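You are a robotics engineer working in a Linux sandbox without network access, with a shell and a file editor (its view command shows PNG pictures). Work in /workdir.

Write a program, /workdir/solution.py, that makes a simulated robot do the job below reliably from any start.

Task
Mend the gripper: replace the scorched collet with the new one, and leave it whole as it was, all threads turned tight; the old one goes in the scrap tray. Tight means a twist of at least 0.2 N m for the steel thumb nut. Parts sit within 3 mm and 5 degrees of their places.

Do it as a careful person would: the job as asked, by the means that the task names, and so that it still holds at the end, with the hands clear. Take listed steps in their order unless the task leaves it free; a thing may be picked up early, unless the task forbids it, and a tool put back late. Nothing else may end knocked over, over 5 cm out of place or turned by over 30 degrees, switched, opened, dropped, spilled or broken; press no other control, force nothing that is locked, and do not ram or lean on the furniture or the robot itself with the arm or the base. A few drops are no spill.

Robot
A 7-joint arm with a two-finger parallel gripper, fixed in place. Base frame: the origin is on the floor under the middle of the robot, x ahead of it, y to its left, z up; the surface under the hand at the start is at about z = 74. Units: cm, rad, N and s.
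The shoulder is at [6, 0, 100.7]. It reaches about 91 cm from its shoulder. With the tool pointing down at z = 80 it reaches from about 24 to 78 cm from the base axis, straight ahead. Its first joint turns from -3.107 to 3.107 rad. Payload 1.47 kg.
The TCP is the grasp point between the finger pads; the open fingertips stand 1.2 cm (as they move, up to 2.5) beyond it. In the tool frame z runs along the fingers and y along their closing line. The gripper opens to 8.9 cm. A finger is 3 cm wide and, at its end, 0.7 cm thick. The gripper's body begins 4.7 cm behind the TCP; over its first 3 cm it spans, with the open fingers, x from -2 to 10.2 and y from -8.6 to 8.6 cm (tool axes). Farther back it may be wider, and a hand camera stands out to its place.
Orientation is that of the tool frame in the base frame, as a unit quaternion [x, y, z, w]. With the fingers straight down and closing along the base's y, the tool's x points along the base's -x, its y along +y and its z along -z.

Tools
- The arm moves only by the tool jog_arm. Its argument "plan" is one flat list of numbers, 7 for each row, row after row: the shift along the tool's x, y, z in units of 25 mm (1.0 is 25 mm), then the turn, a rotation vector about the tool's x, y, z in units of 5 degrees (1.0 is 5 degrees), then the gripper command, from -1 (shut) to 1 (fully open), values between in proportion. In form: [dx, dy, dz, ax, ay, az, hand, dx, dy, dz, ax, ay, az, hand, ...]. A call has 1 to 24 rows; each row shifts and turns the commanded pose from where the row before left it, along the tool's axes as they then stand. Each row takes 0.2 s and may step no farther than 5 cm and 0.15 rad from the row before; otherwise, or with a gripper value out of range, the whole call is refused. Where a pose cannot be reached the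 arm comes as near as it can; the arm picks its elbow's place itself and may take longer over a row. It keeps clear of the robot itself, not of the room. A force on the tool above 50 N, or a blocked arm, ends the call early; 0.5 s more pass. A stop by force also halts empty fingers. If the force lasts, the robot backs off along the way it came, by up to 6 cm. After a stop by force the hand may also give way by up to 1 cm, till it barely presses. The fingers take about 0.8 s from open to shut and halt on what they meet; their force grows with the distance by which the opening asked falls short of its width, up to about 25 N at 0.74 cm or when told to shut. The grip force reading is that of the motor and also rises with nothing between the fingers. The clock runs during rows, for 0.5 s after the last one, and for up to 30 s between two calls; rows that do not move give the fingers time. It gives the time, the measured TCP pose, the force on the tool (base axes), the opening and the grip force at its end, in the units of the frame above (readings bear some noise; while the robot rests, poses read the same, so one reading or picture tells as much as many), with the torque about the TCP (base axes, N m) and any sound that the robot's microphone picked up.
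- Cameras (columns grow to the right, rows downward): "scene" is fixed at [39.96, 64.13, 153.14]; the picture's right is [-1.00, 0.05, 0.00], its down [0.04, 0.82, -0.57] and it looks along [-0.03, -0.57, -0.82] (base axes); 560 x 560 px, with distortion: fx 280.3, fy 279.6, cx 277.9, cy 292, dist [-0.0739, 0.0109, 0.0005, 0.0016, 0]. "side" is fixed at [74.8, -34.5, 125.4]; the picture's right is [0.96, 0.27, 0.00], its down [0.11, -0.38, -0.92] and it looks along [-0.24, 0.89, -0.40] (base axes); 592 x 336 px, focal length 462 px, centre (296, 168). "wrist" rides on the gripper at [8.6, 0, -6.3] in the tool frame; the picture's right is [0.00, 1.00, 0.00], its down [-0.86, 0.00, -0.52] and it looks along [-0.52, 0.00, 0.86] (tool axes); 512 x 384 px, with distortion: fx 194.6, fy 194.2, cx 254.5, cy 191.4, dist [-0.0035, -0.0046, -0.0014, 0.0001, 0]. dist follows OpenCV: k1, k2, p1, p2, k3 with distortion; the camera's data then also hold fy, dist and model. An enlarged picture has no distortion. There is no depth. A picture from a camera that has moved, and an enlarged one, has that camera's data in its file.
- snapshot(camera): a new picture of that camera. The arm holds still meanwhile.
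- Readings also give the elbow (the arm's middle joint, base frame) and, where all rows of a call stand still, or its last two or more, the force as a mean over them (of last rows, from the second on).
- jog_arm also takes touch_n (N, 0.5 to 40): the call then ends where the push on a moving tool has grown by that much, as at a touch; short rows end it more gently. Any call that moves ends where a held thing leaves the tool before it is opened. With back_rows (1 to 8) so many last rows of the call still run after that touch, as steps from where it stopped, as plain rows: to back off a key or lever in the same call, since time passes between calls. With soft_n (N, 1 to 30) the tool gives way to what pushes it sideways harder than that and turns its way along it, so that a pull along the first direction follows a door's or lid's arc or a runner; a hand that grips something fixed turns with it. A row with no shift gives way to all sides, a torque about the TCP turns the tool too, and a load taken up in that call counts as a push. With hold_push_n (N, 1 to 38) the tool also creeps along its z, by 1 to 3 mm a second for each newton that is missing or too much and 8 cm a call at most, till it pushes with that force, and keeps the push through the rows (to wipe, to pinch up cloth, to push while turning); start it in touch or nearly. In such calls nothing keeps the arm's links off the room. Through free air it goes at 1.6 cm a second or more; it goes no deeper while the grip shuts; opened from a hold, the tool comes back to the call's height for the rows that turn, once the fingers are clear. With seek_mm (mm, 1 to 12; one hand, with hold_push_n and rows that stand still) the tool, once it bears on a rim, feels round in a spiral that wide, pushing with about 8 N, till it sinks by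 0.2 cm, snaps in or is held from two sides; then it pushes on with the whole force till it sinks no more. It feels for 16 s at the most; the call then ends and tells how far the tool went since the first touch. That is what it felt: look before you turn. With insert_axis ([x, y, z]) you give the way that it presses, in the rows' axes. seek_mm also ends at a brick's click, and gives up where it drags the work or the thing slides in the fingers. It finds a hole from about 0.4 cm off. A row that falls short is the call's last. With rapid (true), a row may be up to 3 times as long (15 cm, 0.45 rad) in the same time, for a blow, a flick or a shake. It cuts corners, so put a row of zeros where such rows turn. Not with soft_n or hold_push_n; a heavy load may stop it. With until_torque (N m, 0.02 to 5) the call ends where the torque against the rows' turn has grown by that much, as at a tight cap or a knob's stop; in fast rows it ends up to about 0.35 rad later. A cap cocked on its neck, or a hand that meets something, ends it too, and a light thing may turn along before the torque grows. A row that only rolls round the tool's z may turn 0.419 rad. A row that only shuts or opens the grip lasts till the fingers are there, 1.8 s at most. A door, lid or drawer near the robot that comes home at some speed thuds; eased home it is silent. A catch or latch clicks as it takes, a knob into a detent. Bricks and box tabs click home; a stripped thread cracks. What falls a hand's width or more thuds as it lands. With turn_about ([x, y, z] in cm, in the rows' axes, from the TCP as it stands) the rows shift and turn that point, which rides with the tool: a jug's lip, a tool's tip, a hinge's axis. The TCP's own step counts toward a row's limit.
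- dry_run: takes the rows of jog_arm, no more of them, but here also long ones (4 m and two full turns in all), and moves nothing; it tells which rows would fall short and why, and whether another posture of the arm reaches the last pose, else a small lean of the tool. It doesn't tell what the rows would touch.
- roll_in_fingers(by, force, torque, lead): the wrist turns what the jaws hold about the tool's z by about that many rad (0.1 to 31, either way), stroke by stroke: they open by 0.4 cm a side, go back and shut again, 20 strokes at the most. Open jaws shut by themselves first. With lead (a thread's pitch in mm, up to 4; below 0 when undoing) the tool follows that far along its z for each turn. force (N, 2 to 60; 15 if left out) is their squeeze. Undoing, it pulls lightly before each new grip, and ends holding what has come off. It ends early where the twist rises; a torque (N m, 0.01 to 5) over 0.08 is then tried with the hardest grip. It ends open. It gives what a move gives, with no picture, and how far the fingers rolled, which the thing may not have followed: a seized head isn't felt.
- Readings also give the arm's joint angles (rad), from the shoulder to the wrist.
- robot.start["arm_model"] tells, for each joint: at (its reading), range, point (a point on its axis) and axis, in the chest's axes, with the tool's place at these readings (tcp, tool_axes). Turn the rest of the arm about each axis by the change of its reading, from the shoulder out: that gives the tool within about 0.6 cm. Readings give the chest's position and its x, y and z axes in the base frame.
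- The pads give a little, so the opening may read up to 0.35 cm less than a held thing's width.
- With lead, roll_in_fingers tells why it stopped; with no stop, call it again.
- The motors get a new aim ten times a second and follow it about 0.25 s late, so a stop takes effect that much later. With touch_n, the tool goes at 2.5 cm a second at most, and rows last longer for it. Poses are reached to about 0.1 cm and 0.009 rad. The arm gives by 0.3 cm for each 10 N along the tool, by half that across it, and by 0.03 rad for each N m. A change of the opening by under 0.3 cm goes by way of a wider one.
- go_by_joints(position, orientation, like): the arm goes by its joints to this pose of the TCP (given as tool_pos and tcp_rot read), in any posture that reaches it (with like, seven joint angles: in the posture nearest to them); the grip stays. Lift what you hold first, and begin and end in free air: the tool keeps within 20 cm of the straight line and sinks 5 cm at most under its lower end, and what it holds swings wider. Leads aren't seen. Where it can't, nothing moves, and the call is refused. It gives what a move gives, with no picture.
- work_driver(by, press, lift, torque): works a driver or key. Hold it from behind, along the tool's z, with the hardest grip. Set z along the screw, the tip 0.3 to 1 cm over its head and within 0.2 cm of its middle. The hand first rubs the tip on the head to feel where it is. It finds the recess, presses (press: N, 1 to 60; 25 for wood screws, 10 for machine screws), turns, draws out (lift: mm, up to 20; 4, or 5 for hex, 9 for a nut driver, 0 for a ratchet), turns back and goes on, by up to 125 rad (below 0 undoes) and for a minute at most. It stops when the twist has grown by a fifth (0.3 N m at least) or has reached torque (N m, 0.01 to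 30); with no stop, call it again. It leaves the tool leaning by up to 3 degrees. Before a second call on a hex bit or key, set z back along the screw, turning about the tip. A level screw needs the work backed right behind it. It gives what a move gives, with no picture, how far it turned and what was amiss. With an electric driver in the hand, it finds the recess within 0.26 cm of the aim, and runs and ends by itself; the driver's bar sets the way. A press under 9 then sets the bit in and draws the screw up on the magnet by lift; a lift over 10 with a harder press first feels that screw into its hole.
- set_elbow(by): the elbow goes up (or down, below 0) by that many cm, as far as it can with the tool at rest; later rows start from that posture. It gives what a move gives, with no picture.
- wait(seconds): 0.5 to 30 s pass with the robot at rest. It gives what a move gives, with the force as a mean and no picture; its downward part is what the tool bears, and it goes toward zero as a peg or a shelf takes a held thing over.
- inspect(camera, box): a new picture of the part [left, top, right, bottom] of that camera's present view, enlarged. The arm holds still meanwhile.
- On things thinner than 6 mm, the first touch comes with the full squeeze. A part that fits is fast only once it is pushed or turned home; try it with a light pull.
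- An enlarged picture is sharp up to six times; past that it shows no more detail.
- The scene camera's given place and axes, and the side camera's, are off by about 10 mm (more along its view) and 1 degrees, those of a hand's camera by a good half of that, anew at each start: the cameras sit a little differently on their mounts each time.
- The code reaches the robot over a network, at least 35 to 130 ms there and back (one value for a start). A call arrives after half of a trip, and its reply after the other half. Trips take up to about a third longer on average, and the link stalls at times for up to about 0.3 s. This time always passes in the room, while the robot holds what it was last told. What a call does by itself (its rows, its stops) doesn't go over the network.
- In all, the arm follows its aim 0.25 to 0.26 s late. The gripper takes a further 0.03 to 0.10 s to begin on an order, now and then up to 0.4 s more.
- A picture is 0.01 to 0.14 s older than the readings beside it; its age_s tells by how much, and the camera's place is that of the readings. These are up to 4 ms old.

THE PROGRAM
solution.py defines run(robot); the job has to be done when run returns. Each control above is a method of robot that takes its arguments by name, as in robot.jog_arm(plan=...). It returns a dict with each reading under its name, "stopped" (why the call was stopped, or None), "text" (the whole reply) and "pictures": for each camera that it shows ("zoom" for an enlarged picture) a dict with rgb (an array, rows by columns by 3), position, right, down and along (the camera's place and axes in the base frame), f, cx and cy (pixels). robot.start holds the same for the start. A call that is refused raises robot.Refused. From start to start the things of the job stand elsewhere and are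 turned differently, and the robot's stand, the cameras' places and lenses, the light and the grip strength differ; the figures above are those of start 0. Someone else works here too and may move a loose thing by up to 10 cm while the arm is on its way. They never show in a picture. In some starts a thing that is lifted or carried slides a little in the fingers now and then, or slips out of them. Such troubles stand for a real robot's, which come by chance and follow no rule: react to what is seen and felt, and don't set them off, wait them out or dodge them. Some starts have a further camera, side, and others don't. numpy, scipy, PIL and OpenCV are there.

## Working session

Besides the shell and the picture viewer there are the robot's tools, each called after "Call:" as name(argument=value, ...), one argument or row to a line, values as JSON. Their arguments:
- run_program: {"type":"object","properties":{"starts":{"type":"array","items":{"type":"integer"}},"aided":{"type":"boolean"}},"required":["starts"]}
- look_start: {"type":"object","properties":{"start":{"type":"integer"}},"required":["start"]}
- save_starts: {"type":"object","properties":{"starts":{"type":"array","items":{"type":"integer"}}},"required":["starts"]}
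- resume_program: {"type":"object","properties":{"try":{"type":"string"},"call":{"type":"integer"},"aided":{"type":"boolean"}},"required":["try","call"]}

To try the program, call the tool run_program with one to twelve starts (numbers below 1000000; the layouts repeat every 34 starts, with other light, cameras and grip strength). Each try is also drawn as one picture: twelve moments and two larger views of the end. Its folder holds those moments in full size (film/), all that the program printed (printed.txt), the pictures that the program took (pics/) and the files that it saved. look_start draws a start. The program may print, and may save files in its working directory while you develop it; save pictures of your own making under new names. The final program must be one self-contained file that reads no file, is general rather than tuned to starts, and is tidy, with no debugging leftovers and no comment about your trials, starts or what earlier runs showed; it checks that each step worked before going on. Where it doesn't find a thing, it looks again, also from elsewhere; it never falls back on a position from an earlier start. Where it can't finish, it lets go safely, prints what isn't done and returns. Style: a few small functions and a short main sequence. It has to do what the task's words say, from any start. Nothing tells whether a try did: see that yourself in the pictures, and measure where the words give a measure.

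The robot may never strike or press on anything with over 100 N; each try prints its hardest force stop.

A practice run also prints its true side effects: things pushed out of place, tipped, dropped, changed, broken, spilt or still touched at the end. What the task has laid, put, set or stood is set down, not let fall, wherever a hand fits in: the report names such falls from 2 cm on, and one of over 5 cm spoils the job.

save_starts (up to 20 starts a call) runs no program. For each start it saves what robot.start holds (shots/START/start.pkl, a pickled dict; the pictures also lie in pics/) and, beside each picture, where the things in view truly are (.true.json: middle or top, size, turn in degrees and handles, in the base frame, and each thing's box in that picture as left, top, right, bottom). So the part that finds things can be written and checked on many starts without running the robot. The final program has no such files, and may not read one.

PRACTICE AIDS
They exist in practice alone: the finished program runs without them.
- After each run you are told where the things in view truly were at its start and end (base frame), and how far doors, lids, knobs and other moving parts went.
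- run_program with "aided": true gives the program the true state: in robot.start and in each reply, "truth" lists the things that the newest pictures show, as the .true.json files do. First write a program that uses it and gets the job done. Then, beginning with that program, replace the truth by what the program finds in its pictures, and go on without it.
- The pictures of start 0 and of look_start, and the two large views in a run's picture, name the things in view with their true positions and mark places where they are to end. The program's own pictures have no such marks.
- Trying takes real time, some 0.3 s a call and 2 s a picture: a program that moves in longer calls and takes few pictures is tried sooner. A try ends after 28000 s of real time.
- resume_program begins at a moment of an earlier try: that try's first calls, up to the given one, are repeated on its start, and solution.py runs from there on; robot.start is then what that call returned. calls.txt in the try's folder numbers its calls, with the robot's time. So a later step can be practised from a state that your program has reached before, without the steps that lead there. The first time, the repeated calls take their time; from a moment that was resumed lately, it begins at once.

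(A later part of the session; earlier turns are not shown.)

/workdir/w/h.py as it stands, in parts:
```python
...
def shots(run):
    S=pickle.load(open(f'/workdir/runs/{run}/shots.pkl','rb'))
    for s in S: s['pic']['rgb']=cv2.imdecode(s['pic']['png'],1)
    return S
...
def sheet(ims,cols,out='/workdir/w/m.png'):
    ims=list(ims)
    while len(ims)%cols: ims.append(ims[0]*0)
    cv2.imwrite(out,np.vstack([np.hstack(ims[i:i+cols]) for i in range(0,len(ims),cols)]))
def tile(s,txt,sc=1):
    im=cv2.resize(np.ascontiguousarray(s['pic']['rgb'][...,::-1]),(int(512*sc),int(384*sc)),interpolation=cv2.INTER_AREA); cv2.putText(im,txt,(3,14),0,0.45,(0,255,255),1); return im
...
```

Call:
run_program(
  starts=[0,1,3,5,6,7,12,14,19,21,26,31],
  aided=true,
)

```text
start 0: the program ran to its end; ended at 1676 s after 852 calls; force stops 0; side effects: none; picture: runs/035_start0/film.png
truly, at the start (base frame, cm): collet middle [60.2, 32.5, 81.8], turned -45.0 degrees; new collet middle [75.6, 43.0, 76.0], turned -157.0 degrees; collet middle [65.3, 27.4, 81.8], turned -45.0 degrees; collet middle [67.8, 24.8, 81.8], turned -45.0 degrees; silver keeper plate middle [64.0, 28.6, 80.6], turned -45.0 degrees; black stripper plate middle [64.0, 28.6, 83.4], turned -45.0 degrees; white spacer middle [70.2, 22.4, 82.0], turned -45.0 degrees; steel thumb nut middle [57.8, 34.9, 84.5], turned -45.0 degrees; steel thumb nut middle [70.2, 22.4, 84.5], turned -45.0 degrees; scorched collet middle [62.7, 29.9, 81.8], turned -45.0 degrees; scrap top [42.1, 46.1, 74.4], turned -74.0 degrees; scrap tray middle [42.1, 46.1, 75.5], turned -74.0 degrees
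truly, at the end (base frame, cm): collet middle [60.2, 32.5, 81.8], turned -45.0 degrees; new collet middle [75.6, 43.0, 76.0], turned -157.0 degrees; collet middle [65.3, 27.4, 81.8], turned -45.0 degrees; collet middle [67.8, 24.8, 81.8], turned -45.0 degrees; silver keeper plate middle [64.0, 28.6, 80.6], turned -45.0 degrees; black stripper plate middle [34.2, 26.5, 74.4], turned -45.0 degrees; white spacer middle [57.8, 34.9, 82.0], turned -45.0 degrees; white spacer middle [58.3, 8.8, 75.0], turned 77.0 degrees; steel thumb nut middle [50.0, 11.0, 74.7], turned -171.0 degrees; steel thumb nut middle [28.6, 43.5, 74.7], turned -71.0 degrees; scorched collet middle [62.7, 29.9, 81.8], turned -45.0 degrees; scrap top [42.0, 47.0, 74.4], turned -76.0 degrees

start 1: the program ran to its end; ended at 2608 s after 1238 calls; force stops 0; side effects: none; picture: runs/035_start1/film.png
truly, at the start (base frame, cm): collet middle [60.5, -9.6, 81.8], turned -90.0 degrees; new collet middle [71.0, -11.0, 76.0], turned 139.0 degrees; collet middle [60.5, -16.8, 81.8], turned -90.0 degrees; collet middle [60.5, -20.4, 81.8], turned -90.0 degrees; silver keeper plate middle [60.5, -15.0, 80.6], turned -90.0 degrees; black stripper plate middle [60.5, -15.0, 83.4], turned -90.0 degrees; white spacer middle [60.5, -6.2, 82.0], turned -90.0 degrees; steel thumb nut middle [60.5, -6.2, 84.5], turned -90.0 degrees; steel thumb nut middle [60.5, -23.8, 84.5], turned -90.0 degrees; scorched collet middle [60.5, -13.2, 81.8], turned -90.0 degrees; scrap top [62.1, 6.3, 74.4], turned -100.0 degrees
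truly, at the end (base frame, cm): collet middle [60.5, -9.6, 81.8], turned -90.0 degrees; new collet middle [42.0, 2.6, 76.0], turned -64.0 degrees; collet middle [60.5, -16.8, 81.8], turned -90.0 degrees; collet middle [60.5, -20.4, 81.8], turned -90.0 degrees; silver keeper plate middle [60.5, -15.0, 80.6], turned -90.0 degrees; black stripper plate middle [44.0, 20.5, 74.4], turned -90.0 degrees; white spacer middle [60.5, -6.2, 82.0], turned -90.0 degrees; white spacer middle [41.6, -6.0, 75.0], turned -14.0 degrees; steel thumb nut middle [37.9, -16.9, 74.7], turned 145.0 degrees; steel thumb nut middle [37.6, -29.7, 74.7], turned 145.0 degrees; scorched collet middle [60.5, -13.2, 81.8], turned -90.0 degrees; scrap top [62.9, 3.5, 74.4], turned -90.0 degrees; scrap tray middle [62.9, 3.5, 75.5], turned -90.0 degrees; leaflet middle [90.4, -14.4, 87.3], turned -80.0 degrees

start 3: the program ran to its end; ended at 2684 s after 1235 calls; force stops 0; side effects: none; picture: runs/035_start3/film.png
truly, at the start (base frame, cm): collet middle [60.5, -19.6, 81.8], turned -90.0 degrees; new collet middle [54.6, -47.9, 76.0], turned -165.0 degrees; collet middle [60.5, -26.8, 81.8], turned -90.0 degrees; collet middle [60.5, -30.4, 81.8], turned -90.0 degrees; silver keeper plate middle [60.5, -25.0, 80.6], turned -90.0 degrees; black stripper plate middle [60.5, -25.0, 83.4], turned -90.0 degrees; white spacer middle [60.5, -33.8, 82.0], turned -90.0 degrees; steel thumb nut middle [60.5, -16.2, 84.5], turned -90.0 degrees; steel thumb nut middle [60.5, -33.8, 84.5], turned -90.0 degrees; scorched collet middle [60.5, -23.2, 81.8], turned -90.0 degrees; scrap top [69.7, 2.1, 74.4], turned -99.0 degrees
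truly, at the end (base frame, cm): collet middle [60.5, -19.6, 81.8], turned -90.0 degrees; new collet middle [56.6, -3.5, 76.0], turned -111.0 degrees; collet middle [60.5, -26.8, 81.8], turned -90.0 degrees; collet middle [60.5, -30.4, 81.8], turned -90.0 degrees; silver keeper plate middle [60.5, -25.0, 80.6], turned -90.0 degrees; black stripper plate middle [38.4, -52.6, 74.4], turned -90.0 degrees; white spacer middle [60.5, -16.2, 82.0], turned -90.0 degrees; white spacer middle [58.0, 10.4, 75.0], turned 169.0 degrees; steel thumb nut middle [37.9, -16.3, 75.3], turned -168.0 degrees; steel thumb nut middle [38.1, -29.6, 74.7], turned 110.0 degrees; scorched collet middle [60.5, -23.2, 81.8], turned -90.0 degrees; scrap top [73.1, 1.4, 74.4], turned -95.0 degrees; scrap tray middle [73.1, 1.4, 75.5], turned -95.0 degrees

start 5: the program ran to its end; ended at 1832 s after 862 calls; force stops 0; side effects: none; picture: runs/035_start5/film.png
truly, at the start (base frame, cm): collet middle [60.5, -4.6, 81.8], turned -90.0 degrees; new collet middle [74.1, -20.8, 76.0], turned -122.0 degrees; collet middle [60.5, -11.8, 81.8], turned -90.0 degrees; collet middle [60.5, -15.4, 81.8], turned -90.0 degrees; silver keeper plate middle [60.5, -10.0, 80.6], turned -90.0 degrees; black stripper plate middle [60.5, -10.0, 83.4], turned -90.0 degrees; white spacer middle [60.5, -1.2, 82.0], turned -90.0 degrees; white spacer middle [60.5, -18.8, 82.0], turned -90.0 degrees; steel thumb nut middle [60.5, -1.2, 84.5], turned -90.0 degrees; steel thumb nut middle [60.5, -18.8, 84.5], turned -90.0 degrees; scorched collet middle [60.5, -8.2, 81.8], turned -90.0 degrees; scrap top [53.8, 16.7, 74.4], turned -98.0 degrees; scrap tray middle [53.8, 16.7, 75.5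], turned -98.0 degrees
truly, at the end (base frame, cm):

start 6: the program ran to its end; ended at 2025 s after 981 calls; force stops 0; side effects: none; picture: runs/035_start6/film.png
truly, at the start (base frame, cm): collet middle [53.1, 46.6, 81.8], turned -45.0 degrees; new collet middle [63.5, 47.3, 76.0], turned -4.0 degrees; collet middle [58.2, 41.5, 81.8], turned -45.0 degrees; collet middle [60.7, 39.0, 81.8], turned -45.0 degrees; silver keeper plate middle [56.9, 42.8, 80.6], turned -45.0 degrees; black stripper plate middle [56.9, 42.8, 83.4], turned -45.0 degrees; white spacer middle [63.1, 36.6, 82.0], turned -45.0 degrees; steel thumb nut middle [50.7, 49.0, 84.5], turned -45.0 degrees; steel thumb nut middle [63.1, 36.6, 84.5], turned -45.0 degrees; scorched collet middle [55.6, 44.1, 81.8], turned -45.0 degrees; scrap top [40.2, 59.7, 74.4], turned -63.0 degrees
truly, at the end (base frame, cm): collet middle [53.2, 46.6, 81.8], turned -45.0 degrees; new collet middle [23.0, 38.6, 76.0], turned 114.0 degrees; collet middle [58.2, 41.5, 81.8], turned -45.0 degrees; collet middle [60.7, 39.0, 81.8], turned -45.0 degrees; silver keeper plate middle [56.9, 42.8, 80.6], turned -45.0 degrees; black stripper plate middle [18.5, 54.5, 74.4], turned -45.0 degrees; white spacer middle [50.7, 49.0, 82.0], turned -45.0 degrees; white spacer middle [51.7, 10.0, 75.0], turned 11.0 degrees; steel thumb nut middle [31.5, 36.4, 74.7], turned -93.0 degrees; steel thumb nut middle [40.7, 27.3, 74.7], turned -143.0 degrees; scorched collet middle [55.7, 44.1, 81.8], turned -45.0 degrees; scrap top [40.9, 60.5, 74.4], turned -62.0 degrees

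start 7: the program ran to its end; ended at 2500 s after 1167 calls; force stops 0; side effects: none; picture: runs/035_start7/film.png
truly, at the start (base frame, cm): collet middle [60.5, -14.6, 81.8], turned -90.0 degrees; new collet middle [57.9, -37.4, 76.0], turned 109.0 degrees; collet middle [60.5, -21.8, 81.8], turned -90.0 degrees; collet middle [60.5, -25.4, 81.8], turned -90.0 degrees; silver keeper plate middle [60.5, -20.0, 80.6], turned -90.0 degrees; black stripper plate middle [60.5, -20.0, 83.4], turned -90.0 degrees; white spacer middle [60.5, -11.2, 82.0], turned -90.0 degrees; white spacer middle [60.5, -28.8, 82.0], turned -90.0 degrees; steel thumb nut middle [60.5, -11.2, 84.5], turned -90.0 degrees; steel thumb nut middle [60.5, -28.8, 84.5], turned -90.0 degrees; scorched collet middle [60.5, -18.2, 81.8], turned -90.0 degrees; scrap top [53.1, 8.2, 74.4], turned -62.0 degrees
truly, at the end (base frame, cm): collet middle [60.5, -14.6, 81.8], turned -90.0 degrees; new collet middle [42.0, -33.9, 76.0], turned -65.0 degrees; collet middle [60.5, -21.8, 81.8], turned -90.0 degrees; collet middle [60.5, -25.4, 81.8], turned -90.0 degrees; silver keeper plate middle [60.5, -20.0, 80.6], turned -90.0 degrees; black stripper plate middle [39.2, -18.3, 74.4], turned -93.0 degrees; white spacer middle [60.5, -11.2, 82.0], turned -90.0 degrees; white spacer middle [42.1, 1.0, 75.0], turned 36.0 degrees; steel thumb nut middle [57.3, 4.1, 75.3], turned -148.0 degrees; steel thumb nut middle [65.9, 15.5, 74.7], turned 165.0 degrees; scorched collet middle [60.5, -18.2, 81.8], turned -90.0 degrees; scrap top [50.8, 9.2, 74.4], turned -54.0 degrees

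start 12: the program ran to its end; ended at 1994 s after 914 calls; force stops 0; side effects: none; picture: runs/035_start12/film.png
truly, at the start (base frame, cm): collet middle [60.5, -9.6, 81.8], turned -90.0 degrees; new collet middle [43.2, -14.1, 76.0], turned 162.0 degrees; collet middle [60.5, -16.8, 81.8], turned -90.0 degrees; collet middle [60.5, -20.4, 81.8], turned -90.0 degrees; silver keeper plate middle [60.5, -15.0, 80.6], turned -90.0 degrees; black stripper plate middle [60.5, -15.0, 83.4], turned -90.0 degrees; white spacer middle [60.5, -6.2, 82.0], turned -90.0 degrees; white spacer middle [60.5, -23.8, 82.0], turned -90.0 degrees; steel thumb nut middle [60.5, -6.2, 84.5], turned -90.0 degrees; steel thumb nut middle [60.5, -23.8, 84.5], turned -90.0 degrees; scorched collet middle [60.5, -13.2, 81.8], turned -90.0 degrees; scrap top [52.4, 12.0, 74.4], turned -52.0 degrees; scrap tray middle [52.4, 12.0, 75.5], turned -52.0 degrees
truly, at the end (base frame, cm):

start 14: the program ran to its end; ended at 2629 s after 1238 calls; force stops 0; side effects: none; picture: runs/035_start14/film.png
truly, at the start (base frame, cm): collet middle [60.2, 32.5, 81.8], turned -45.0 degrees; new collet middle [84.3, 13.2, 76.0], turned 47.0 degrees; collet middle [65.3, 27.4, 81.8], turned -45.0 degrees; collet middle [67.8, 24.8, 81.8], turned -45.0 degrees; silver keeper plate middle [64.0, 28.6, 80.6], turned -45.0 degrees; black stripper plate middle [64.0, 28.6, 83.4], turned -45.0 degrees; white spacer middle [57.8, 34.9, 82.0], turned -45.0 degrees; steel thumb nut middle [57.8, 34.9, 84.5], turned -45.0 degrees; steel thumb nut middle [70.2, 22.4, 84.5], turned -45.0 degrees; scorched collet middle [62.7, 29.9, 81.8],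 turned -45.0 degrees; scrap top [45.3, 42.8, 74.4], turned -82.0 degrees
truly, at the end (base frame, cm): collet middle [60.2, 32.5, 81.8], turned -45.0 degrees; new collet middle [59.1, 8.9, 76.0], turned 114.0 degrees; collet middle [65.3, 27.4, 81.8], turned -45.0 degrees; collet middle [67.8, 24.8, 81.8], turned -45.0 degrees; silver keeper plate middle [64.0, 28.6, 80.6], turned -45.0 degrees; black stripper plate middle [35.0, 26.0, 74.4], turned -45.0 degrees; white spacer middle [57.8, 34.9, 82.0], turned -45.0 degrees; white spacer middle [23.7, 38.6, 75.0], turned 43.0 degrees; steel thumb nut middle [50.6, 10.3, 74.7], turned -129.0 degrees; steel thumb nut middle [29.5, 44.2, 74.7], turned 170.0 degrees; scorched collet middle [62.7, 29.9, 81.8], turned -45.0 degrees; scrap top [45.2, 43.5, 74.4], turned -83.0 degrees; scrap tray middle [45.2, 43.5, 75.5], turned -83.0 degrees

start 19: the program ran to its end; ended at 2571 s after 1170 calls; force stops 0; side effects: none; picture: runs/035_start19/film.png
truly, at the start (base frame, cm): collet middle [19.6, 60.5, 81.8], turned 0.0 degrees; new collet middle [45.0, 53.2, 76.0], turned 135.0 degrees; collet middle [26.8, 60.5, 81.8], turned 0.0 degrees; collet middle [30.4, 60.5, 81.8], turned 0.0 degrees; silver keeper plate middle [25.0, 60.5, 80.6], turned 0.0 degrees; black stripper plate middle [25.0, 60.5, 83.4], turned 0.0 degrees; white spacer middle [33.8, 60.5, 82.0], turned 0.0 degrees; steel thumb nut middle [16.2, 60.5, 84.5], turned 0.0 degrees; steel thumb nut middle [33.8, 60.5, 84.5], turned 0.0 degrees; scorched collet middle [23.2, 60.5, 81.8], turned 0.0 degrees; scrap top [1.9, 61.0, 74.4], turned -1.0 degrees
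truly, at the end (base frame, cm): collet middle [19.6, 60.5, 81.8], turned 0.0 degrees; new collet middle [31.1, 43.0, 76.0], turned -49.0 degrees; collet middle [26.8, 60.5, 81.8], turned 0.0 degrees; collet middle [30.4, 60.5, 81.8], turned 0.0 degrees; silver keeper plate middle [25.0, 60.5, 80.6], turned 0.0 degrees; black stripper plate middle [-9.7, 46.2, 74.4], turned -6.0 degrees; white spacer middle [16.2, 60.5, 82.0], turned 0.0 degrees; white spacer middle [-7.0, 33.9, 75.0], turned 68.0 degrees; steel thumb nut middle [24.3, 54.5, 75.3], turned -27.0 degrees; steel thumb nut middle [24.2, 38.1, 74.7], turned -40.0 degrees; scorched collet middle [23.2, 60.5, 81.8], turned 0.0 degrees; scrap top [2.2, 62.3, 74.4], turned 2.0 degrees; scrap tray middle [2.2, 62.3, 75.5], turned 2.0 degrees

start 21: the program ran to its end; ended at 2205 s after 1076 calls; force stops 0; side effects: none; picture: runs/035_start21/film.png
truly, at the start (base frame, cm): collet middle [24.6, 60.5, 81.8], turned 0.0 degrees; new collet middle [37.0, 45.0, 76.0], turned 176.0 degrees; collet middle [31.8, 60.5, 81.8], turned 0.0 degrees; collet middle [35.4, 60.5, 81.8], turned 0.0 degrees; silver keeper plate middle [30.0, 60.5, 80.6], turned 0.0 degrees; black stripper plate middle [30.0, 60.5, 83.4], turned 0.0 degrees; white spacer middle [38.8, 60.5, 82.0], turned 0.0 degrees; steel thumb nut middle [21.2, 60.5, 84.5], turned 0.0 degrees; steel thumb nut middle [38.8, 60.5, 84.5], turned 0.0 degrees; scorched collet middle [28.2, 60.5, 81.8], turned 0.0 degrees; scrap top [7.9, 69.6, 74.4], turned -20.0 degrees
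truly, at the end (base frame, cm):

start 26: the program ran to its end; ended at 2108 s after 1047 calls; force stops 0; side effects: none; picture: runs/035_start26/film.png
truly, at the start (base frame, cm): collet middle [53.1, 46.6, 81.8], turned -45.0 degrees; new collet middle [80.8, 37.4, 76.0], turned 28.0 degrees; collet middle [58.2, 41.5, 81.8], turned -45.0 degrees; collet middle [60.7, 39.0, 81.8], turned -45.0 degrees; silver keeper plate middle [56.9, 42.8, 80.6], turned -45.0 degrees; black stripper plate middle [56.9, 42.8, 83.4], turned -45.0 degrees; white spacer middle [50.7, 49.0, 82.0], turned -45.0 degrees; steel thumb nut middle [50.7, 49.0, 84.5], turned -45.0 degrees; steel thumb nut middle [63.1, 36.6, 84.5], turned -45.0 degrees; scorched collet middle [55.6, 44.1, 81.8], turned -45.0 degrees; scrap top [43.0, 61.6, 74.4], turned -71.0 degrees
truly, at the end (base frame, cm): collet middle [53.1, 46.7, 81.8], turned -45.0 degrees; new collet middle [80.8, 37.4, 76.0], turned 28.0 degrees; collet middle [58.2, 41.6, 81.8], turned -45.0 degrees; collet middle [60.8, 39.0, 81.8], turned -45.0 degrees; silver keeper plate middle [56.9, 42.8, 80.6], turned -45.0 degrees; black stripper plate middle [20.2, 56.1, 74.4], turned -45.0 degrees; white spacer middle [50.7, 49.0, 82.0], turned -45.0 degrees; white spacer middle [17.3, 45.0, 75.0], turned 120.0 degrees; steel thumb nut middle [30.8, 36.5, 74.7], turned 12.0 degrees; steel thumb nut middle [40.3, 27.6, 74.7], turned -40.0 degrees; scorched collet middle [55.7, 44.1, 81.8], turned -45.0 degrees; scrap top [43.5, 61.8, 74.4], turned -68.0 degrees; scrap tray middle [43.5, 61.8, 75.5], turned -68.0 degrees

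start 31: the program ran to its end; ended at 2591 s after 1166 calls; force stops 0; side effects: none; picture: runs/035_start31/film.png
truly, at the start (base frame, cm): collet middle [53.1, 39.5, 81.8], turned -45.0 degrees; new collet middle [40.9, 38.2, 76.0], turned -100.0 degrees; collet middle [58.2, 34.4, 81.8], turned -45.0 degrees; collet middle [60.7, 31.9, 81.8], turned -45.0 degrees; silver keeper plate middle [56.9, 35.7, 80.6], turned -45.0 degrees; black stripper plate middle [56.9, 35.7, 83.4], turned -45.0 degrees; white spacer middle [50.7, 41.9, 82.0], turned -45.0 degrees; white spacer middle [63.1, 29.5, 82.0], turned -45.0 degrees; steel thumb nut middle [50.7, 41.9, 84.5], turned -45.0 degrees; steel thumb nut middle [63.1, 29.5, 84.5], turned -45.0 degrees; scorched collet middle [55.6, 37.0, 81.8], turned -45.0 degrees; scrap top [32.2, 54.7, 74.4], turned -27.0 degrees
truly, at the end (base frame, cm): collet middle [53.2, 39.6, 81.8], turned -45.0 degrees; new collet middle [56.9, 10.9, 76.0], turned -4.0 degrees; collet middle [58.2, 34.4, 81.8], turned -45.0 degrees; collet middle [60.7, 31.9, 81.8], turned -45.0 degrees; silver keeper plate middle [56.9, 35.7, 80.6], turned -45.0 degrees; black stripper plate middle [43.0, 21.0, 74.4], turned -49.0 degrees; white spacer middle [50.7, 41.9, 82.0], turned -45.0 degrees; white spacer middle [51.2, 3.8, 75.0], turned -77.0 degrees; steel thumb nut middle [17.5, 50.1, 74.7], turned -126.0 degrees; steel thumb nut middle [16.6, 45.6, 74.7], turned -111.0 degrees; scorched collet middle [55.7, 37.0, 81.8], turned -45.0 degrees; scrap top [34.2, 53.6, 74.4], turned -25.0 degrees; scrap tray middle [34.2, 53.6, 75.5], turned -25.0 degrees
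```

```bash
cd /workdir; for r in runs/035_*; do echo "== $r"; grep '^WALL ' $r/log.txt | cut -c6-260; done
```

```text
== runs/035_start0
spacer at tray0 shot 23 None ok in 68 s [-0.02, 0.0]
spacer at tray0 shot 30 None ok in 35 s [0.0]
thumb nut at tray3 shot 37 ([1.3, -1.0, 0.7], 0, 48) ok in 69 s [-0.02, 0.0]
spacer at tray0 shot 46 ([0.3, -0.2, 0.7], 90, 90) ok in 109 s [-0.02, 0.45, 0.0]
spacer at base3 shot 55 ([3.2, 0.2, 1.0], 0, 188) ok in 68 s [-0.02, 0.0]
spacer at tray0 shot 64 ([0.9, 0.0, 1.0], 0, 339) ok in 71 s [-0.02, 0.0]
thumb nut at tray0 shot 73 ([1.3, 0.2, 0.7], 0, 355) ok in 64 s [-0.02, 0.0]
spacer at tray0 shot 82 ([0.8, -0.0, 1.0], 0, 316) ok in 68 s [-0.02, 0.0]
spacer at tray0 shot 91 ([0.6, 0.7, 0.7], 90, 0) ok in 107 s [-0.02, 0.45, 0.0]
== runs/035_start1
new collet at tray2 shot 23 ([0.8, 0.2, 1.4], 96, 71) ok in 121 s [0.0, 0.45, 0.0]
thumb nut at tray2 shot 32 ([0.1, 1.7, 1.3], 90, 304) ok in 156 s [-0.02, 0.0, 0.45, 0.0]
spacer at tray3 shot 42 ([0.4, -0.3, 0.7], 90, 271) ok in 110 s [-0.02, 0.45, 0.0]
spacer at base3 shot 51 ([12.1, 3.7, 0.7], 90, 35) ok in 98 s [0.45, 0.0]
thumb nut at tray3 shot 61 ([0.2, -0.1, 1.3], 90, 270) FAILED the thumb nut couldn't be moved in 718 s [-0.02, 0.45, 0.45, 0.45, 0.45, 0.45, 0.45, 0.45, 0.45, 0.45, 0.45, 0.45, 0.45, 0.45, 0.45, 0.45]
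spacer at tray3 shot 82 ([1.1, 0.5, 1.0], 180, 314) ok in 66 s [-0.02, 0.0]
spacer at tray2 shot 91 ([0.8, 0.2, 0.7], 90, 0) ok in 112 s [-0.02, 0.45, 0.0]
spacer at tray2 shot 100 ([0.8, 1.4, 1.0], 180, 342) ok in 68 s [-0.02, 0.0]
spacer at tray2 shot 107 ([6.2, 1.8, 0.7], 90, 325) ok in 88 s [0.45, 0.0]
== runs/035_start12
new collet at base3 shot 32 None ok in 46 s [0.0]
new collet at tray0 shot 37 None ok in 74 s [0.45, 0.0]
spacer at base2 shot 49 ([2.2, 0.1, 1.0], 180, 163) ok in 42 s [0.0]
thumb nut at tray0 shot 56 ([1.3, 0.0, 0.7], 0, 225) ok in 82 s [-0.02, 0.0]
new collet at tray2 shot 65 ([0.7, -1.3, 1.4], 96, 246) ok in 121 s [-0.02, 0.45, 0.0]
spacer at tray2 shot 74 ([0.8, -0.4, 0.7], 90, 332) ok in 133 s [-0.02, 0.45, 0.0]
spacer at base0 shot 85 ([1.3, -3.1, 0.7], 90, 354) ok in 112 s [-0.02, 0.45, 0.0]
thumb nut at base0 shot 92 None ok in 33 s [0.0]
new collet at tray2 shot 97 None ok in 120 s [0.0, 0.45, 0.0]
== runs/035_start14
thumb nut at tray0 shot 23 ([0.8, -0.2, 1.3], 90, 90) ok in 300 s [-0.02, 0.45, 0.45, 0.45, 0.45, 0.45, 0.0]
thumb nut at tray3 shot 36 ([1.3, 0.6, 0.7], 0, 301) ok in 72 s [-0.02, -0.0]
spacer at tray0 shot 45 ([0.7, 0.8, 0.7], 90, 0) ok in 112 s [-0.02, 0.45, 0.0]
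thumb nut at tray0 shot 54 ([1.4, 0.7, 0.7], 0, 357) ok in 67 s [-0.02, 0.0]
thumb nut at base3 shot 63 ([1.4, -0.1, 0.7], 0, 42) ok in 81 s [-0.9, 0.0]
new collet at tray0 shot 72 ([1.2, -1.9, 1.4], 96, 166) ok in 112 s [-0.02, 0.45, 0.0]
spacer at tray0 shot 81 ([0.9, 0.1, 1.0], 0, 159) ok in 68 s [-0.02, 0.0]
new collet at base3 shot 90 ([1.6, 0.6, 1.4], 96, 2) ok in 123 s [-0.9, 0.45, 0.0]
thumb nut at tray0 shot 99 ([0.6, -0.3, 1.3], 90, 270) ok in 582 s [-0.02, 0.45, 0.45, 0.45, 0.45, 0.45, 0.45, 0.45, 0.45, 0.45, 0.45, 0.45, 0.0]
== runs/035_start19
thumb nut at base3 shot 24 ([0.8, -2.4, 1.3], 90, 63) FAILED the thumb nut couldn't be moved in 614 s ['0.45 rs are empty', '0.45 rs are empty', '0.45 rs are empty', '0.45 rs are empty', '0.45 rs are empty', '0.45 rs are empty', '0.45 rs are empty', '0.45
thumb nut at tray2 shot 61 ([0.6, 0.2, 1.3], 90, 270) ok in 191 s [-0.02, 0.45, 0.45, 0.45, 0.0]
thumb nut at tray3 shot 72 ([0.8, -0.1, 1.3], 90, 270) ok in 197 s [-0.02, 0.45, 0.45, 0.45, 0.0]
thumb nut at tray2 shot 87 ([1.2, -1.8, 0.7], 0, 73) ok in 69 s [-0.02, 0.0]
spacer at tray2 shot 96 ([0.8, 0.0, 1.0], 0, 155) ok in 69 s [-0.02, 0.0]
new collet at tray3 shot 105 ([0.9, -0.2, 1.4], 96, 273) ok in 108 s [-0.02, 0.45, -0.0]
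spacer at tray2 shot 114 ([0.8, 0.9, 1.0], 180, 65) ok in 67 s [-0.02, 0.0]
spacer at tray2 shot 123 ([0.7, 0.5, 1.0], 0, 134) ok in 67 s [-0.02, 0.0]
spacer at tray3 shot 132 ([1.0, 0.0, 1.0], 0, 135) ok in 67 s [-0.02, 0.0]
== runs/035_start21
thumb nut at tray3 shot 24 ([1.4, -0.1, 0.7], 0, 18) ok in 71 s [-0.02, 0.0]
thumb nut at tray3 shot 33 ([0.4, 0.5, 1.3], 90, 270) ok in 203 s [-0.02, 0.45, 0.45, 0.45, 0.0]
thumb nut at base3 shot 44 ([1.3, 0.1, 0.7], 0, 194) ok in 74 s [-0.02, 0.0]
thumb nut at tray3 shot 53 ([1.2, 0.2, 0.7], 0, 18) ok in 73 s [-0.02, 0.0]
thumb nut at base3 shot 62 ([0.6, 0.9, 1.3], 90, 270) ok in 301 s [-0.9, 0.45, 0.45, 0.45, 0.45, 0.45, 0.0]
spacer at base3 shot 75 ([2.7, 0.1, 0.7], 90, 259) ok in 123 s [-0.02, 0.45, 0.0]
new collet at base2 shot 84 ([2.1, 0.1, 2.0], 0, 72) ok in 73 s [-0.02, 0.0]
spacer at tray3 shot 93 ([0.8, -0.1, 0.7], 90, 140) ok in 113 s [-0.02, 0.45, 0.0]
thumb nut at base3 shot 100 None ok in 70 s [-0.02, 0.0]
== runs/035_start26
thumb nut at base3 shot 23 ([2.2, -0.2, 0.7], 0, 15) ok in 72 s [-0.9, 0.0]
spacer at tray3 shot 32 ([0.4, 0.7, 0.7], 90, 299) ok in 118 s [-0.02, 0.45, 0.0]
thumb nut at base3 shot 41 ([2.1, 0.1, 0.7], 0, 4) ok in 108 s [-0.9, '0.00 rs are empty', 0.0]
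thumb nut at base3 shot 52 ([2.2, -0.5, 0.7], 0, 352) ok in 168 s [-0.9, 0.0, 0.45, 0.0]
thumb nut at base3 shot 69 ([2.6, 1.4, 0.7], 0, 297) ok in 72 s [-0.02, 0.0]
thumb nut at base3 shot 78 ([2.7, 0.6, 0.7], 0, 87) ok in 61 s [-0.75, 0.0]
thumb nut at base3 shot 87 ([0.5, 0.6, 1.3], 90, 90) ok in 205 s [-0.02, 0.45, 0.45, 0.45, 0.0]
thumb nut at base3 shot 98 ([3.0, 0.4, 0.7], 0, 93) ok in 68 s [-0.75, 0.0]
thumb nut at base3 shot 107 ([3.1, -0.6, 1.3], 90, 90) ok in 212 s [-0.45, 0.45, 0.45, 0.45, 0.0]
== runs/035_start3
thumb nut at tray3 shot 25 ([0.6, 0.5, 1.3], 90, 269) FAILED the thumb nut couldn't be moved in 713 s [-0.02, 0.0, 0.45, 0.45, 0.45, 0.45, 0.45, 0.45, 0.45, 0.45, 0.45, 0.45, 0.45, 0.45, 0.45, 0.45]
new collet at tray3 shot 46 ([1.0, -0.2, 1.4], 96, 96) ok in 113 s [-0.02, 0.45, 0.0]
thumb nut at tray3 shot 55 ([1.4, 0.8, 0.7], 0, 335) ok in 72 s [-0.02, 0.0]
spacer at tray3 shot 64 ([0.7, 1.3, 0.7], 90, 204) ok in 112 s [-0.02, 0.45, 0.0]
new collet at tray3 shot 73 ([0.8, -0.3, 1.4], 96, 273) ok in 124 s [-0.02, 0.45, 0.0]
spacer at base3 shot 82 ([1.0, 0.1, 0.7], 90, 237) ok in 129 s [-0.02, 0.45, 0.0]
spacer at tray3 shot 91 ([0.7, 0.2, 0.7], 90, 40) ok in 114 s [-0.02, 0.45, 0.0]
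spacer at tray3 shot 100 None ok in 67 s [-0.02, 0.0]
spacer at tray3 shot 109 ([0.7, 0.9, 0.7], 90, 198) ok in 109 s [-0.02, 0.45, 0.0]
== runs/035_start31
new collet at base3 shot 27 ([2.0, 1.1, 1.4], 96, 250) ok in 135 s [-0.9, 0.45, 0.0]
spacer at tray0 shot 34 ([2.8, -3.1, 0.7], 90, 158) ok in 134 s [0.0, 0.45, 0.0]
thumb nut at tray2 shot 45 ([0.4, 0.4, 1.3], 90, 282) FAILED the thumb nut couldn't be moved in 548 s ['0.45 rs are empty', '0.45 rs are empty', '0.45 rs are empty', '0.45 rs are empty', '0.45 rs are empty', '0.45 rs are empty', '0.45 rs are empty', '0.45
spacer at tray2 shot 78 ([0.8, 2.9, 0.7], 90, 359) ok in 323 s ['-0.02 t the spacer', '-0.02 t the spacer', '-0.02 t the spacer', '-0.02 t the spacer', '-0.02 t the spacer', '-0.02 t the spacer', '-0.30 t the spacer', '-0.02 t the spacer', -0.02, 0.45, 0.
spacer at tray0 shot 95 ([0.8, 1.7, 0.7], 90, 313) ok in 116 s [-0.02, 0.45, 0.0]
spacer at base3 shot 104 None ok in 37 s [0.0]
spacer at tray0 shot 109 None ok in 42 s [0.0]
thumb nut at tray2 shot 116 ([1.2, 0.1, 0.7], 0, 179) ok in 35 s [0.0]
thumb nut at tray2 shot 123 ([0.6, 0.3, 1.3], 90, 270) ok in 113 s [-0.02, 0.45, 0.0]
== runs/035_start5
spacer at tray0 shot 23 ([0.9, 0.0, 1.0], 0, 272) ok in 66 s [-0.02, 0.0]
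new collet at base3 shot 32 ([1.6, 0.2, 1.4], 96, 3) ok in 137 s [-0.9, 0.45, 0.0]
spacer at base3 shot 41 ([1.0, 0.4, 0.7], 90, 214) ok in 104 s [-0.02, 0.45, 0.0]
thumb nut at tray2 shot 48 None ok in 41 s [0.0]
thumb nut at base0 shot 53 None ok in 109 s [0.0, 0.45, 0.0]
new collet at base2 shot 60 None ok in 111 s [0.0, 0.45, 0.0]
thumb nut at tray1 shot 67 None ok in 130 s [0.0, 0.45, 0.0]
thumb nut at tray2 shot 76 None ok in 41 s [0.0]
thumb nut at tray3 shot 81 None ok in 117 s [0.0, 0.45, 0.0]
== runs/035_start6
spacer at base3 shot 23 ([2.7, -0.1, 0.7], 90, 270) ok in 116 s [-0.75, 0.45, 0.0]
thumb nut at base3 shot 32 ([2.8, -0.0, 0.7], 0, 27) ok in 65 s [-0.75, 0.0]
spacer at base3 shot 41 None ok in 70 s [-0.75, 0.0]
spacer at base3 shot 50 ([0.8, -0.6, 0.7], 90, 90) ok in 109 s [-0.02, 0.45, 0.0]
spacer at tray3 shot 59 ([0.8, -0.1, 1.0], 0, 114) ok in 70 s [-0.02, 0.0]
new collet at tray3 shot 66 ([0.7, -5.0, 2.0], 0, 225) ok in 244 s ['0.00 e new collet', '0.00 e new collet', '-0.02 e new collet', '-0.02 ripped badly', '-0.90 ripped badly', -0.02, 0.0]
thumb nut at tray3 shot 84 ([1.3, 0.3, 0.7], 0, 355) ok in 65 s [-0.02, 0.0]
spacer at base3 shot 93 ([1.0, -0.8, 0.7], 90, 115) ok in 114 s [-0.02, 0.45, 0.0]
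spacer at tray3 shot 102 ([0.4, 0.6, 0.7], 90, 270) ok in 108 s [-0.02, 0.45, 0.0]
== runs/035_start7
spacer at tray2 shot 25 ([0.6, -0.2, 1.0], 0, 91) ok in 68 s [-0.02, 0.0]
thumb nut at tray0 shot 34 ([0.5, 1.0, 1.3], 90, 278) FAILED the thumb nut couldn't be moved in 515 s ['0.45 rs are empty', '0.45 rs are empty', '0.45 rs are empty', '0.45 rs are empty', '0.45 rs are empty', '0.45 rs are empty', '0.45 rs are empty', '0.45
spacer at base2 shot 59 ([1.3, -0.9, 0.7], 90, 180) ok in 111 s [-0.02, 0.45, 0.0]
thumb nut at tray0 shot 68 ([0.6, -0.6, 1.3], 90, 286) ok in 190 s [-0.02, 0.45, 0.45, 0.45, 0.0]
spacer at tray2 shot 79 ([0.8, -0.0, 1.0], 180, 43) ok in 67 s [-0.02, 0.0]
spacer at base2 shot 88 ([1.3, 0.2, 0.7], 90, 0) ok in 164 s ['-0.02 t the spacer', -0.9, 0.45, 0.0]
spacer at base2 shot 96 None ok in 42 s [-0.0]
spacer at tray0 shot 103 ([0.6, -0.9, 0.7], 90, 286) ok in 114 s [-0.02, 0.45, 0.0]
new collet at tray1 shot 112 ([0.4, 0.7, 1.4], 96, 71) ok in 122 s [-0.02, 0.45, 0.0]
```

```bash
cd /workdir && show(){ awk -v p="WALLCASE.* shot $2 " '$0~p{f=1} f{print} /^WALL /{if(f)exit}' runs/035_start$1/log.txt | grep -v '^     \|^   candidates\|settle\|HAUL' | cut -c1-210 | head -$3; }; show 1 61 75; echo; show 19 24 40
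```

```text
WALLCASE thumb nut at tray3 shot 61 ([0.2, -0.1, 1.3], 90, 270)
CARRY 1293.6 thumb nut put
 FIND 1293.6 thumb nut
   shot 62 [196, 118, 322, 212]
  recognise thumb nut INVERTED [56.04  1.55 75.48][179.   0.   0.] -> 0.48 [56.94  1.93 75.48][179.   0.   0.] truth [([57.1, 1.3, 75.3], 89.0, 90), ([37.6, -29.7, 74.7], 145.0, 0)] (0.0s)
  recognise thumb nut [56.04  1.55 75.48][179.   0.   0.] -> 0.34 [56.79  1.2  75.48][179.   0.   0.] truth [([57.1, 1.3, 75.3], 89.0, 90), ([37.6, -29.7, 74.7], 145.0, 0)] (0.0s)
  recognise thumb nut LYING [56.04  1.55 75.38][179.   0.   0.] -> 0.80 [56.63  1.04 75.38][-3.5  0.   0. ] ERR [-0.47 -0.26  0.08] yaw 89.0 tilt 90 (0.4s)
 TAKE 1295.0 thumb nut LYING
  grasps thumb nut LYING -> [55.48  1.02 76.69][ 1.2 -1.1 -0. ] polar [ 0.02 49.49 76.69  0.   -0.02 -0.  ] room 3.1 (0.4s)
   feel 76.68881359408863 0.3 -> True z 76.68 (0.0s)
   feel 81.69215503877346 0.4 -> True z 81.68 (0.0s)
  roomiest  -> [ 38.   -16.97  75.38][-27.9   0.    0. ] polar [-0.49 34.95 76.69  0.08 -0.02  0.  ] room 3.8 (0.1s)
 SET_DOWN 1315.0 [ 38.   -16.97  75.38][-27.9   0.    0. ]
   feel 77.49254506739058 0.5 -> True z 77.37 (0.0s)
   feel 75.19254506739058 0.12 -> False z 76.70 (0.0s)
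 RELEASE 1326.0 [ 38.02 -16.97  75.38][-27.9   0.    0. ]
 FIND 1329.2 thumb nut LYING
   shot 63 [201, 149, 314, 234]
  recognise thumb nut INVERTED [ 38.02 -16.97  75.48][-27.9   0.    0. ] -> 0.48 [ 37.91 -17.6   75.48][-27.9   0.    0. ] truth [([38.4, -17.1, 75.3], 67.0, 90), ([37.6, -29.7, 74.7], 145.0, 0)] (0.0s)
  recognise thumb nut [ 38.02 -16.97  75.48][-27.9   0.    0. ] -> 0.43 [ 37.71 -18.59  75.48][-27.9   0.    0. ] truth [([38.4, -17.1, 75.3], 67.0, 90), ([37.6, -29.7, 74.7], 145.0, 0)] (0.0s)
  recognise thumb nut LYING [ 38.02 -16.97  75.38][-27.9   0.    0. ] -> 0.82 [ 37.78 -17.42  75.38][-21.7   0.    0. ] ERR [-0.62 -0.32  0.08] yaw 67.0 tilt 90 (0.5s)
 TAKE 1331.3 thumb nut LYING
  grasps thumb nut LYING -> [ 39.3  -18.02  77.06][-21.7  25.8  -0. ] polar [-0.5  37.86 77.06  0.12  0.45 -0.  ] room 4.9 (0.4s)
   feel 77.06479617697804 0.3 -> True z 77.05 (0.0s)
   feel 81.66202513316591 0.4 -> True z 81.60 (0.0s)
 SET_RIGHT 1349.8
  roomiest  -> [ 38.   -16.97  75.48][-79.5   0.    0. ] polar [-0.45 35.2  76.39 -0.94 -1.12  0.  ] room 3.4 (0.0s)
 SET_DOWN 1349.8 [ 38.   -16.97  75.48][-79.5   0.    0. ]
   feel 77.19016923698118 0.5 -> True z 77.14 (0.0s)
   feel 74.89016923698118 0.12 -> False z 76.43 (0.0s)
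 RELEASE 1361.5 [ 37.96 -16.94  75.48][-79.5   0.    0. ]
 FIND 1364.8 thumb nut
  UNWIND 1364.8 -0.48738854429790623
   shot 64 [196, 145, 322, 240]
  recognise thumb nut INVERTED [ 37.96 -16.94  75.48][-79.5   0.    0. ] -> 0.80 [ 37.88 -17.05  75.48][-79.5   0.    0. ] ERR [-0.02 -0.05  0.05] yaw -64.0 tilt 180 (0.0s)
 TAKE 1372.9 thumb nut INVERTED
  grasps thumb nut INVERTED -> [ 38.56 -17.42  77.01][-28.1  25.8  -0. ] polar [-0.49 36.93 77.01  0.    0.45 -0.  ] room 5.0 (0.5s)
   feel 77.01479617697805 0.3 -> True z 76.97 (0.0s)
   feel 82.03695006946919 0.4 -> True z 81.95 (0.0s)
 SET_RIGHT 1392.6
  roomiest  -> [ 38.   -16.97  75.38][-79.5   0.    0. ] polar [-0.44 34.89 76.26 -0.95 -1.12 -0.  ] room 3.3 (0.1s)
 SET_DOWN 1392.6 [ 38.   -16.97  75.38][-79.5   0.    0. ]
   feel 77.0646126510007 0.5 -> True z 77.05 (0.0s)
   feel 74.7646126510007 0.12 -> False z 76.45 (0.0s)
 RELEASE 1404.2 [ 38.09 -16.95  75.38][-79.5   0.    0. ]
 FIND 1407.5 thumb nut LYING
  UNWIND 1407.5 -0.4858691593437895
   shot 65 [202, 149, 315, 234]
  recognise thumb nut INVERTED [ 38.09 -16.95  75.48][-79.5   0.    0. ] -> 0.49 [ 38.6  -16.95  75.48][-79.5   0.    0. ] truth [([38.6, -16.7, 75.3], -169.0, 90), ([37.6, -29.7, 74.7], 145.0, 0)] (0.0s)
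  recognise thumb nut [ 38.09 -16.95  75.48][-79.5   0.    0. ] -> 0.36 [ 38.57 -16.63  75.48][-79.5   0.    0. ] truth [([38.6, -16.7, 75.3], -169.0, 90), ([37.6, -29.7, 74.7], 145.0, 0)] (0.0s)
  recognise thumb nut LYING [ 38.09 -16.95  75.38][-79.5   0.    0. ] -> 0.95 [ 38.93 -17.1   75.38][100.5   0.    0. ] ERR [ 0.33 -0.4   0.08] yaw -169.0 tilt 90 (0.4s)
 TAKE 1415.3 thumb nut LYING
  grasps thumb nut LYING -> [ 38.63 -15.49  77.06][100.5  25.8  -0. ] polar [-0.44 36.12 77.06  2.2   0.45 -0.  ] room 4.6 (0.4s)
   feel 77.06479617697804 0.3 -> True z 77.10 (0.0s)
   feel 81.71492677334088 0.4 -> True z 81.75 (0.0s)
 SET_RIGHT 1436.2
  roomiest  -> [ 38.   -16.97  75.48][-79.5   0.    0. ] polar [-0.45 35.17 76.42 -0.94 -1.12  0.  ] room 3.4 (0.1s)
 SET_DOWN 1436.2 [ 38.   -16.97  75.48][-79.5   0.    0. ]
   feel 77.21741293923874 0.5 -> True z 77.30 (0.0s)
   feel 74.91741293923874 0.12 -> False z 76.44 (0.0s)
 RELEASE 1451.5 [ 37.96 -17.03  75.48][-79.5   0.    0. ]
 FIND 1454.7 thumb nut
  UNWIND 1454.7 -0.4894850169392175
   shot 66 [195, 145, 322, 239]
  recognise thumb nut INVERTED [ 37.96 -17.03  75.48][-79.5   0.    0. ] -> 0.78 [ 37.96 -17.03  75.48][-79.5   0.    0. ] ERR [-0.04  0.07  0.05] yaw 86.0 tilt 180 (0.0s)
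 TAKE 1465.4 thumb nut INVERTED
  grasps thumb nut INVERTED -> [ 38.65 -17.39  77.01][-28.   25.8  -0. ] polar [-0.49 36.99 77.01  0.    0.45 -0.  ] room 5.0 (0.4s)
   feel 77.01479617697805 0.3 -> True z 76.99 (0.0s)
   feel 82.06808654637562 0.4 -> True z 82.08 (0.0s)
 SET_RIGHT 1485.6
  roomiest  -> [ 38.   -16.97  75.38][-79.5   0.    0. ] polar [-0.44 34.87 76.21 -0.95 -1.12  0.  ] room 3.3 (0.1s)
 SET_DOWN 1485.6 [ 38.   -16.97  75.38][-79.5   0.    0. ]
   feel 77.00862381149076 0.5 -> True z 76.99 (0.0s)
   feel 74.70862381149077 0.12 -> False z 76.44 (0.0s)
 RELEASE 1497.2 [ 38.02 -16.96  75.38][-79.5   0.    0. ]

WALLCASE thumb nut at base3 shot 24 ([0.8, -2.4, 1.3], 90, 63)
CARRY 554.2 thumb nut put
 FIND 554.2 thumb nut
   shot 25 [193, 111, 329, 212]
  recognise thumb nut INVERTED [26.7  54.   75.46][-90.   0.   0.] -> 0.51 [24.7  54.2  75.46][-90.   0.   0.] ERR [ 0.4  -0.3  -0.56] yaw -27.0 tilt 90 (0.0s)
  recognise thumb nut [26.7  54.   75.46][-90.   0.   0.] -> 0.32 [24.59 54.11 75.46][-90.   0.   0.] truth [([24.3, 54.5, 75.3], -27.0, 90), ([24.0, 38.1, 74.7], -121.0, 0)] (0.0s)
  recognise thumb nut LYING [26.7  54.   75.36][-90.   0.   0.] -> 0.53 [24.7  54.2  75.36][-24.2   0.    0. ] ERR [ 0.4  -0.3   0.06] yaw -27.0 tilt 90 (0.5s)
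   shot 26 [138, 80, 379, 261]
  sightings thumb nut [26.7  54.   75.46][-90.   0.   0.]  -> ['[24.4  53.9  75.36][57.7  0.   0. ]', '[14.7  64.2  76.36][-91.2   0.    0. ]', '[14.8  56.1  76.36][87.5  0.   0. ]', '[14.6  56.4  76.46][-90.  
   shot 27 [192, 109, 328, 211]
  recognise thumb nut INVERTED [24.4  53.9  75.46][57.7  0.   0. ] -> 0.49 [24.78 54.13 75.46][57.7  0.   0. ] truth [([24.3, 54.5, 75.3], -27.0, 90), ([24.0, 38.1, 74.7], -121.0, 0)] (0.0s)
  recognise thumb nut [24.4  53.9  75.46][57.7  0.   0. ] -> 0.36 [24.12 54.15 75.46][57.7  0.   0. ] truth [([24.3, 54.5, 75.3], -27.0, 90), ([24.0, 38.1, 74.7], -121.0, 0)] (0.0s)
  recognise thumb nut LYING [24.4  53.9  75.36][57.7  0.   0. ] -> 0.67 [24.11 54.2  75.36][63.9  0.   0. ] ERR [-0.19 -0.3   0.06] yaw -27.0 tilt 90 (0.5s)
   shot 28 [190, 106, 331, 212]
  recognise thumb nut INVERTED [14.7  64.2  76.46][-91.2   0.    0. ] -> 0.30 [14.   64.12 76.46][-91.2   0.    0. ] truth [([24.3, 54.5, 75.3], -27.0, 90), ([24.0, 38.1, 74.7], -121.0, 0)] (0.0s)
  recognise thumb nut [14.7  64.2  76.46][-91.2   0.    0. ] -> 0.15 [13.71 63.4  76.46][-91.2   0.    0. ] truth [([24.3, 54.5, 75.3], -27.0, 90), ([24.0, 38.1, 74.7], -121.0, 0)] (0.0s)
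  recognise thumb nut LYING [14.7  64.2  76.36][-91.2   0.    0. ] -> 0.39 [13.9  64.32 76.36][4.4 0.  0. ] truth [([24.3, 54.5, 75.3], -27.0, 90), ([24.0, 38.1, 74.7], -121.0, 0)] (0.5s)
   shot 29 [189, 106, 330, 212]
  recognise thumb nut INVERTED [14.8  56.1  76.46][87.5  0.   0. ] -> 0.38 [16.68 58.02 76.46][87.5  0.   0. ] truth [([24.3, 54.5, 75.3], -27.0, 90), ([24.0, 38.1, 74.7], -121.0, 0)] (0.0s)
  recognise thumb nut [14.8  56.1  76.46][87.5  0.   0. ] -> 0.21 [16.84 58.1  76.46][87.5  0.   0. ] truth [([24.3, 54.5, 75.3], -27.0, 90), ([24.0, 38.1, 74.7], -121.0, 0)] (0.0s)
  recognise thumb nut LYING [14.8  56.1  76.36][87.5  0.   0. ] -> 0.43 [13.89 55.94 76.36][-3.1  0.   0. ] truth [([24.3, 54.5, 75.3], -27.0, 90), ([24.0, 38.1, 74.7], -121.0, 0)] (0.5s)
   shot 30 [192, 110, 327, 211]
  recognise thumb nut INVERTED [15.2  45.8  75.46][142.1   0.    0. ] -> 0.04 [14.44 44.49 75.46][142.1   0.    0. ] truth [([24.3, 54.5, 75.3], -27.0, 90), ([24.0, 38.1, 74.7], -121.0, 0)] (0.0s)
  recognise thumb nut [15.2  45.8  75.46][142.1   0.    0. ] -> 0.05 [15.47 45.39 75.46][142.1   0.    0. ] truth [([24.3, 54.5, 75.3], -27.0, 90), ([24.0, 38.1, 74.7], -121.0, 0)] (0.0s)
  recognise thumb nut LYING [15.2  45.8  75.36][142.1   0.    0. ] -> 0.08 [15.86 43.39 75.36][118.6   0.    0. ] truth [([24.3, 54.5, 75.3], -27.0, 90), ([24.0, 38.1, 74.7], -121.0, 0)] (0.5s)
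   shot 31 [167, 78, 356, 220]
  recognise thumb nut INVERTED [16.7  61.9  82.46][-91.2   0.    0. ] -> 0.59 [16.17 60.41 82.46][-91.2   0.    0. ] ERR [-8.13  5.91  6.44] yaw -27.0 tilt 90 (0.0s)
  recognise thumb nut [16.7  61.9  82.46][-91.2   0.    0. ] -> 0.41 [16.12 60.42 82.46][-91.2   0.    0. ] truth [([24.3, 54.5, 75.3], -27.0, 90), ([24.0, 38.1, 74.7], -121.0, 0)] (0.0s)
  recognise thumb nut LYING [16.7  61.9  82.36][-91.2   0.    0. ] -> 0.47 [15.22 62.93 82.36][-85.   0.   0.] truth [([24.3, 54.5, 75.3], -27.0, 90), ([24.0, 38.1, 74.7], -121.0, 0)] (0.6s)
   shot 32 [142, 85, 375, 259]
  sightings thumb nut [25.03 54.5  74.01][0. 0. 0.]  -> ['[24.33 53.9  75.36][58.4  0.   0. ]', '[14.73 56.1  76.36][88.1  0.   0. ]', '[15.02 64.2  76.36][-90.6   0.    0. ]', '[14.63 56.5  76.46][0. 0. 0.]', 
   shot 33 [190, 106, 332, 213]
  recognise thumb nut INVERTED [35.73 56.5  76.46][177.5   0.    0. ] -> 0.33 [35.72 56.3  76.46][177.5   0.    0. ] truth [([24.3, 54.5, 75.3], -27.0, 90), ([24.0, 38.1, 74.7], -121.0, 0)] (0.0s)
  recognise thumb nut [35.73 56.5  76.46][177.5   0.    0. ] -> 0.16 [36.09 55.66 76.46][177.5   0.    0. ] truth [([24.3, 54.5, 75.3], -27.0, 90), ([24.0, 38.1, 74.7], -121.0, 0)] (0.0s)
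  recognise thumb nut LYING [35.73 56.5  76.36][177.5   0.    0. ] -> 0.44 [35.91 56.19 76.36][-161.4    0.     0. ] truth [([24.3, 54.5, 75.3], -27.0, 90), ([24.0, 38.1, 74.7], -121.0, 0)] (0.5s)
   shot 34 [142, 84, 375, 258]
  sightings thumb nut [25.03 38.5  74.01][0. 0. 0.]  -> ['[25.23 53.9  75.36][147.7   0.    0. ]', '[12.93 31.5  75.36][132.8   0.    0. ]'] (4.0s)
   shot 35 [193, 171, 328, 272]
  recognise thumb nut INVERTED [12.93 31.5  75.46][132.8   0.    0. ] -> 0.04 [13.49 29.43 75.46][132.8   0.    0. ] truth [([24.3, 54.5, 75.3], -27.0, 90), ([24.0, 38.1, 74.7], -121.0, 0)] (0.0s)
  recognise thumb nut [12.93 31.5  75.46][132.8   0.    0. ] -> 0.05 [12.06 31.98 75.46][132.8   0.    0. ] truth [([24.3, 54.5, 75.3], -27.0, 90), ([24.0, 38.1, 74.7], -121.0, 0)] (0.0s)
```

```bash
cd /workdir && cat > w/m2.py <<'E'
exec(open('/workdir/w/h.py').read())
ims=[]
for a in sys.argv[1:]:
    run,ns=a.split(':'); S=shots(run)
    for n in ns.split(','): ims.append(tile(S[int(n)],run+' '+n+' '+S[int(n)]['tag'],0.75))
sheet(ims,4)
E
python3 w/m2.py 035_start1:62,63,64,65,66,67,68,69 035_start19:25,26,27,28 035_start31:46,47 035_start7:35,36
```

```text
(no output)
```

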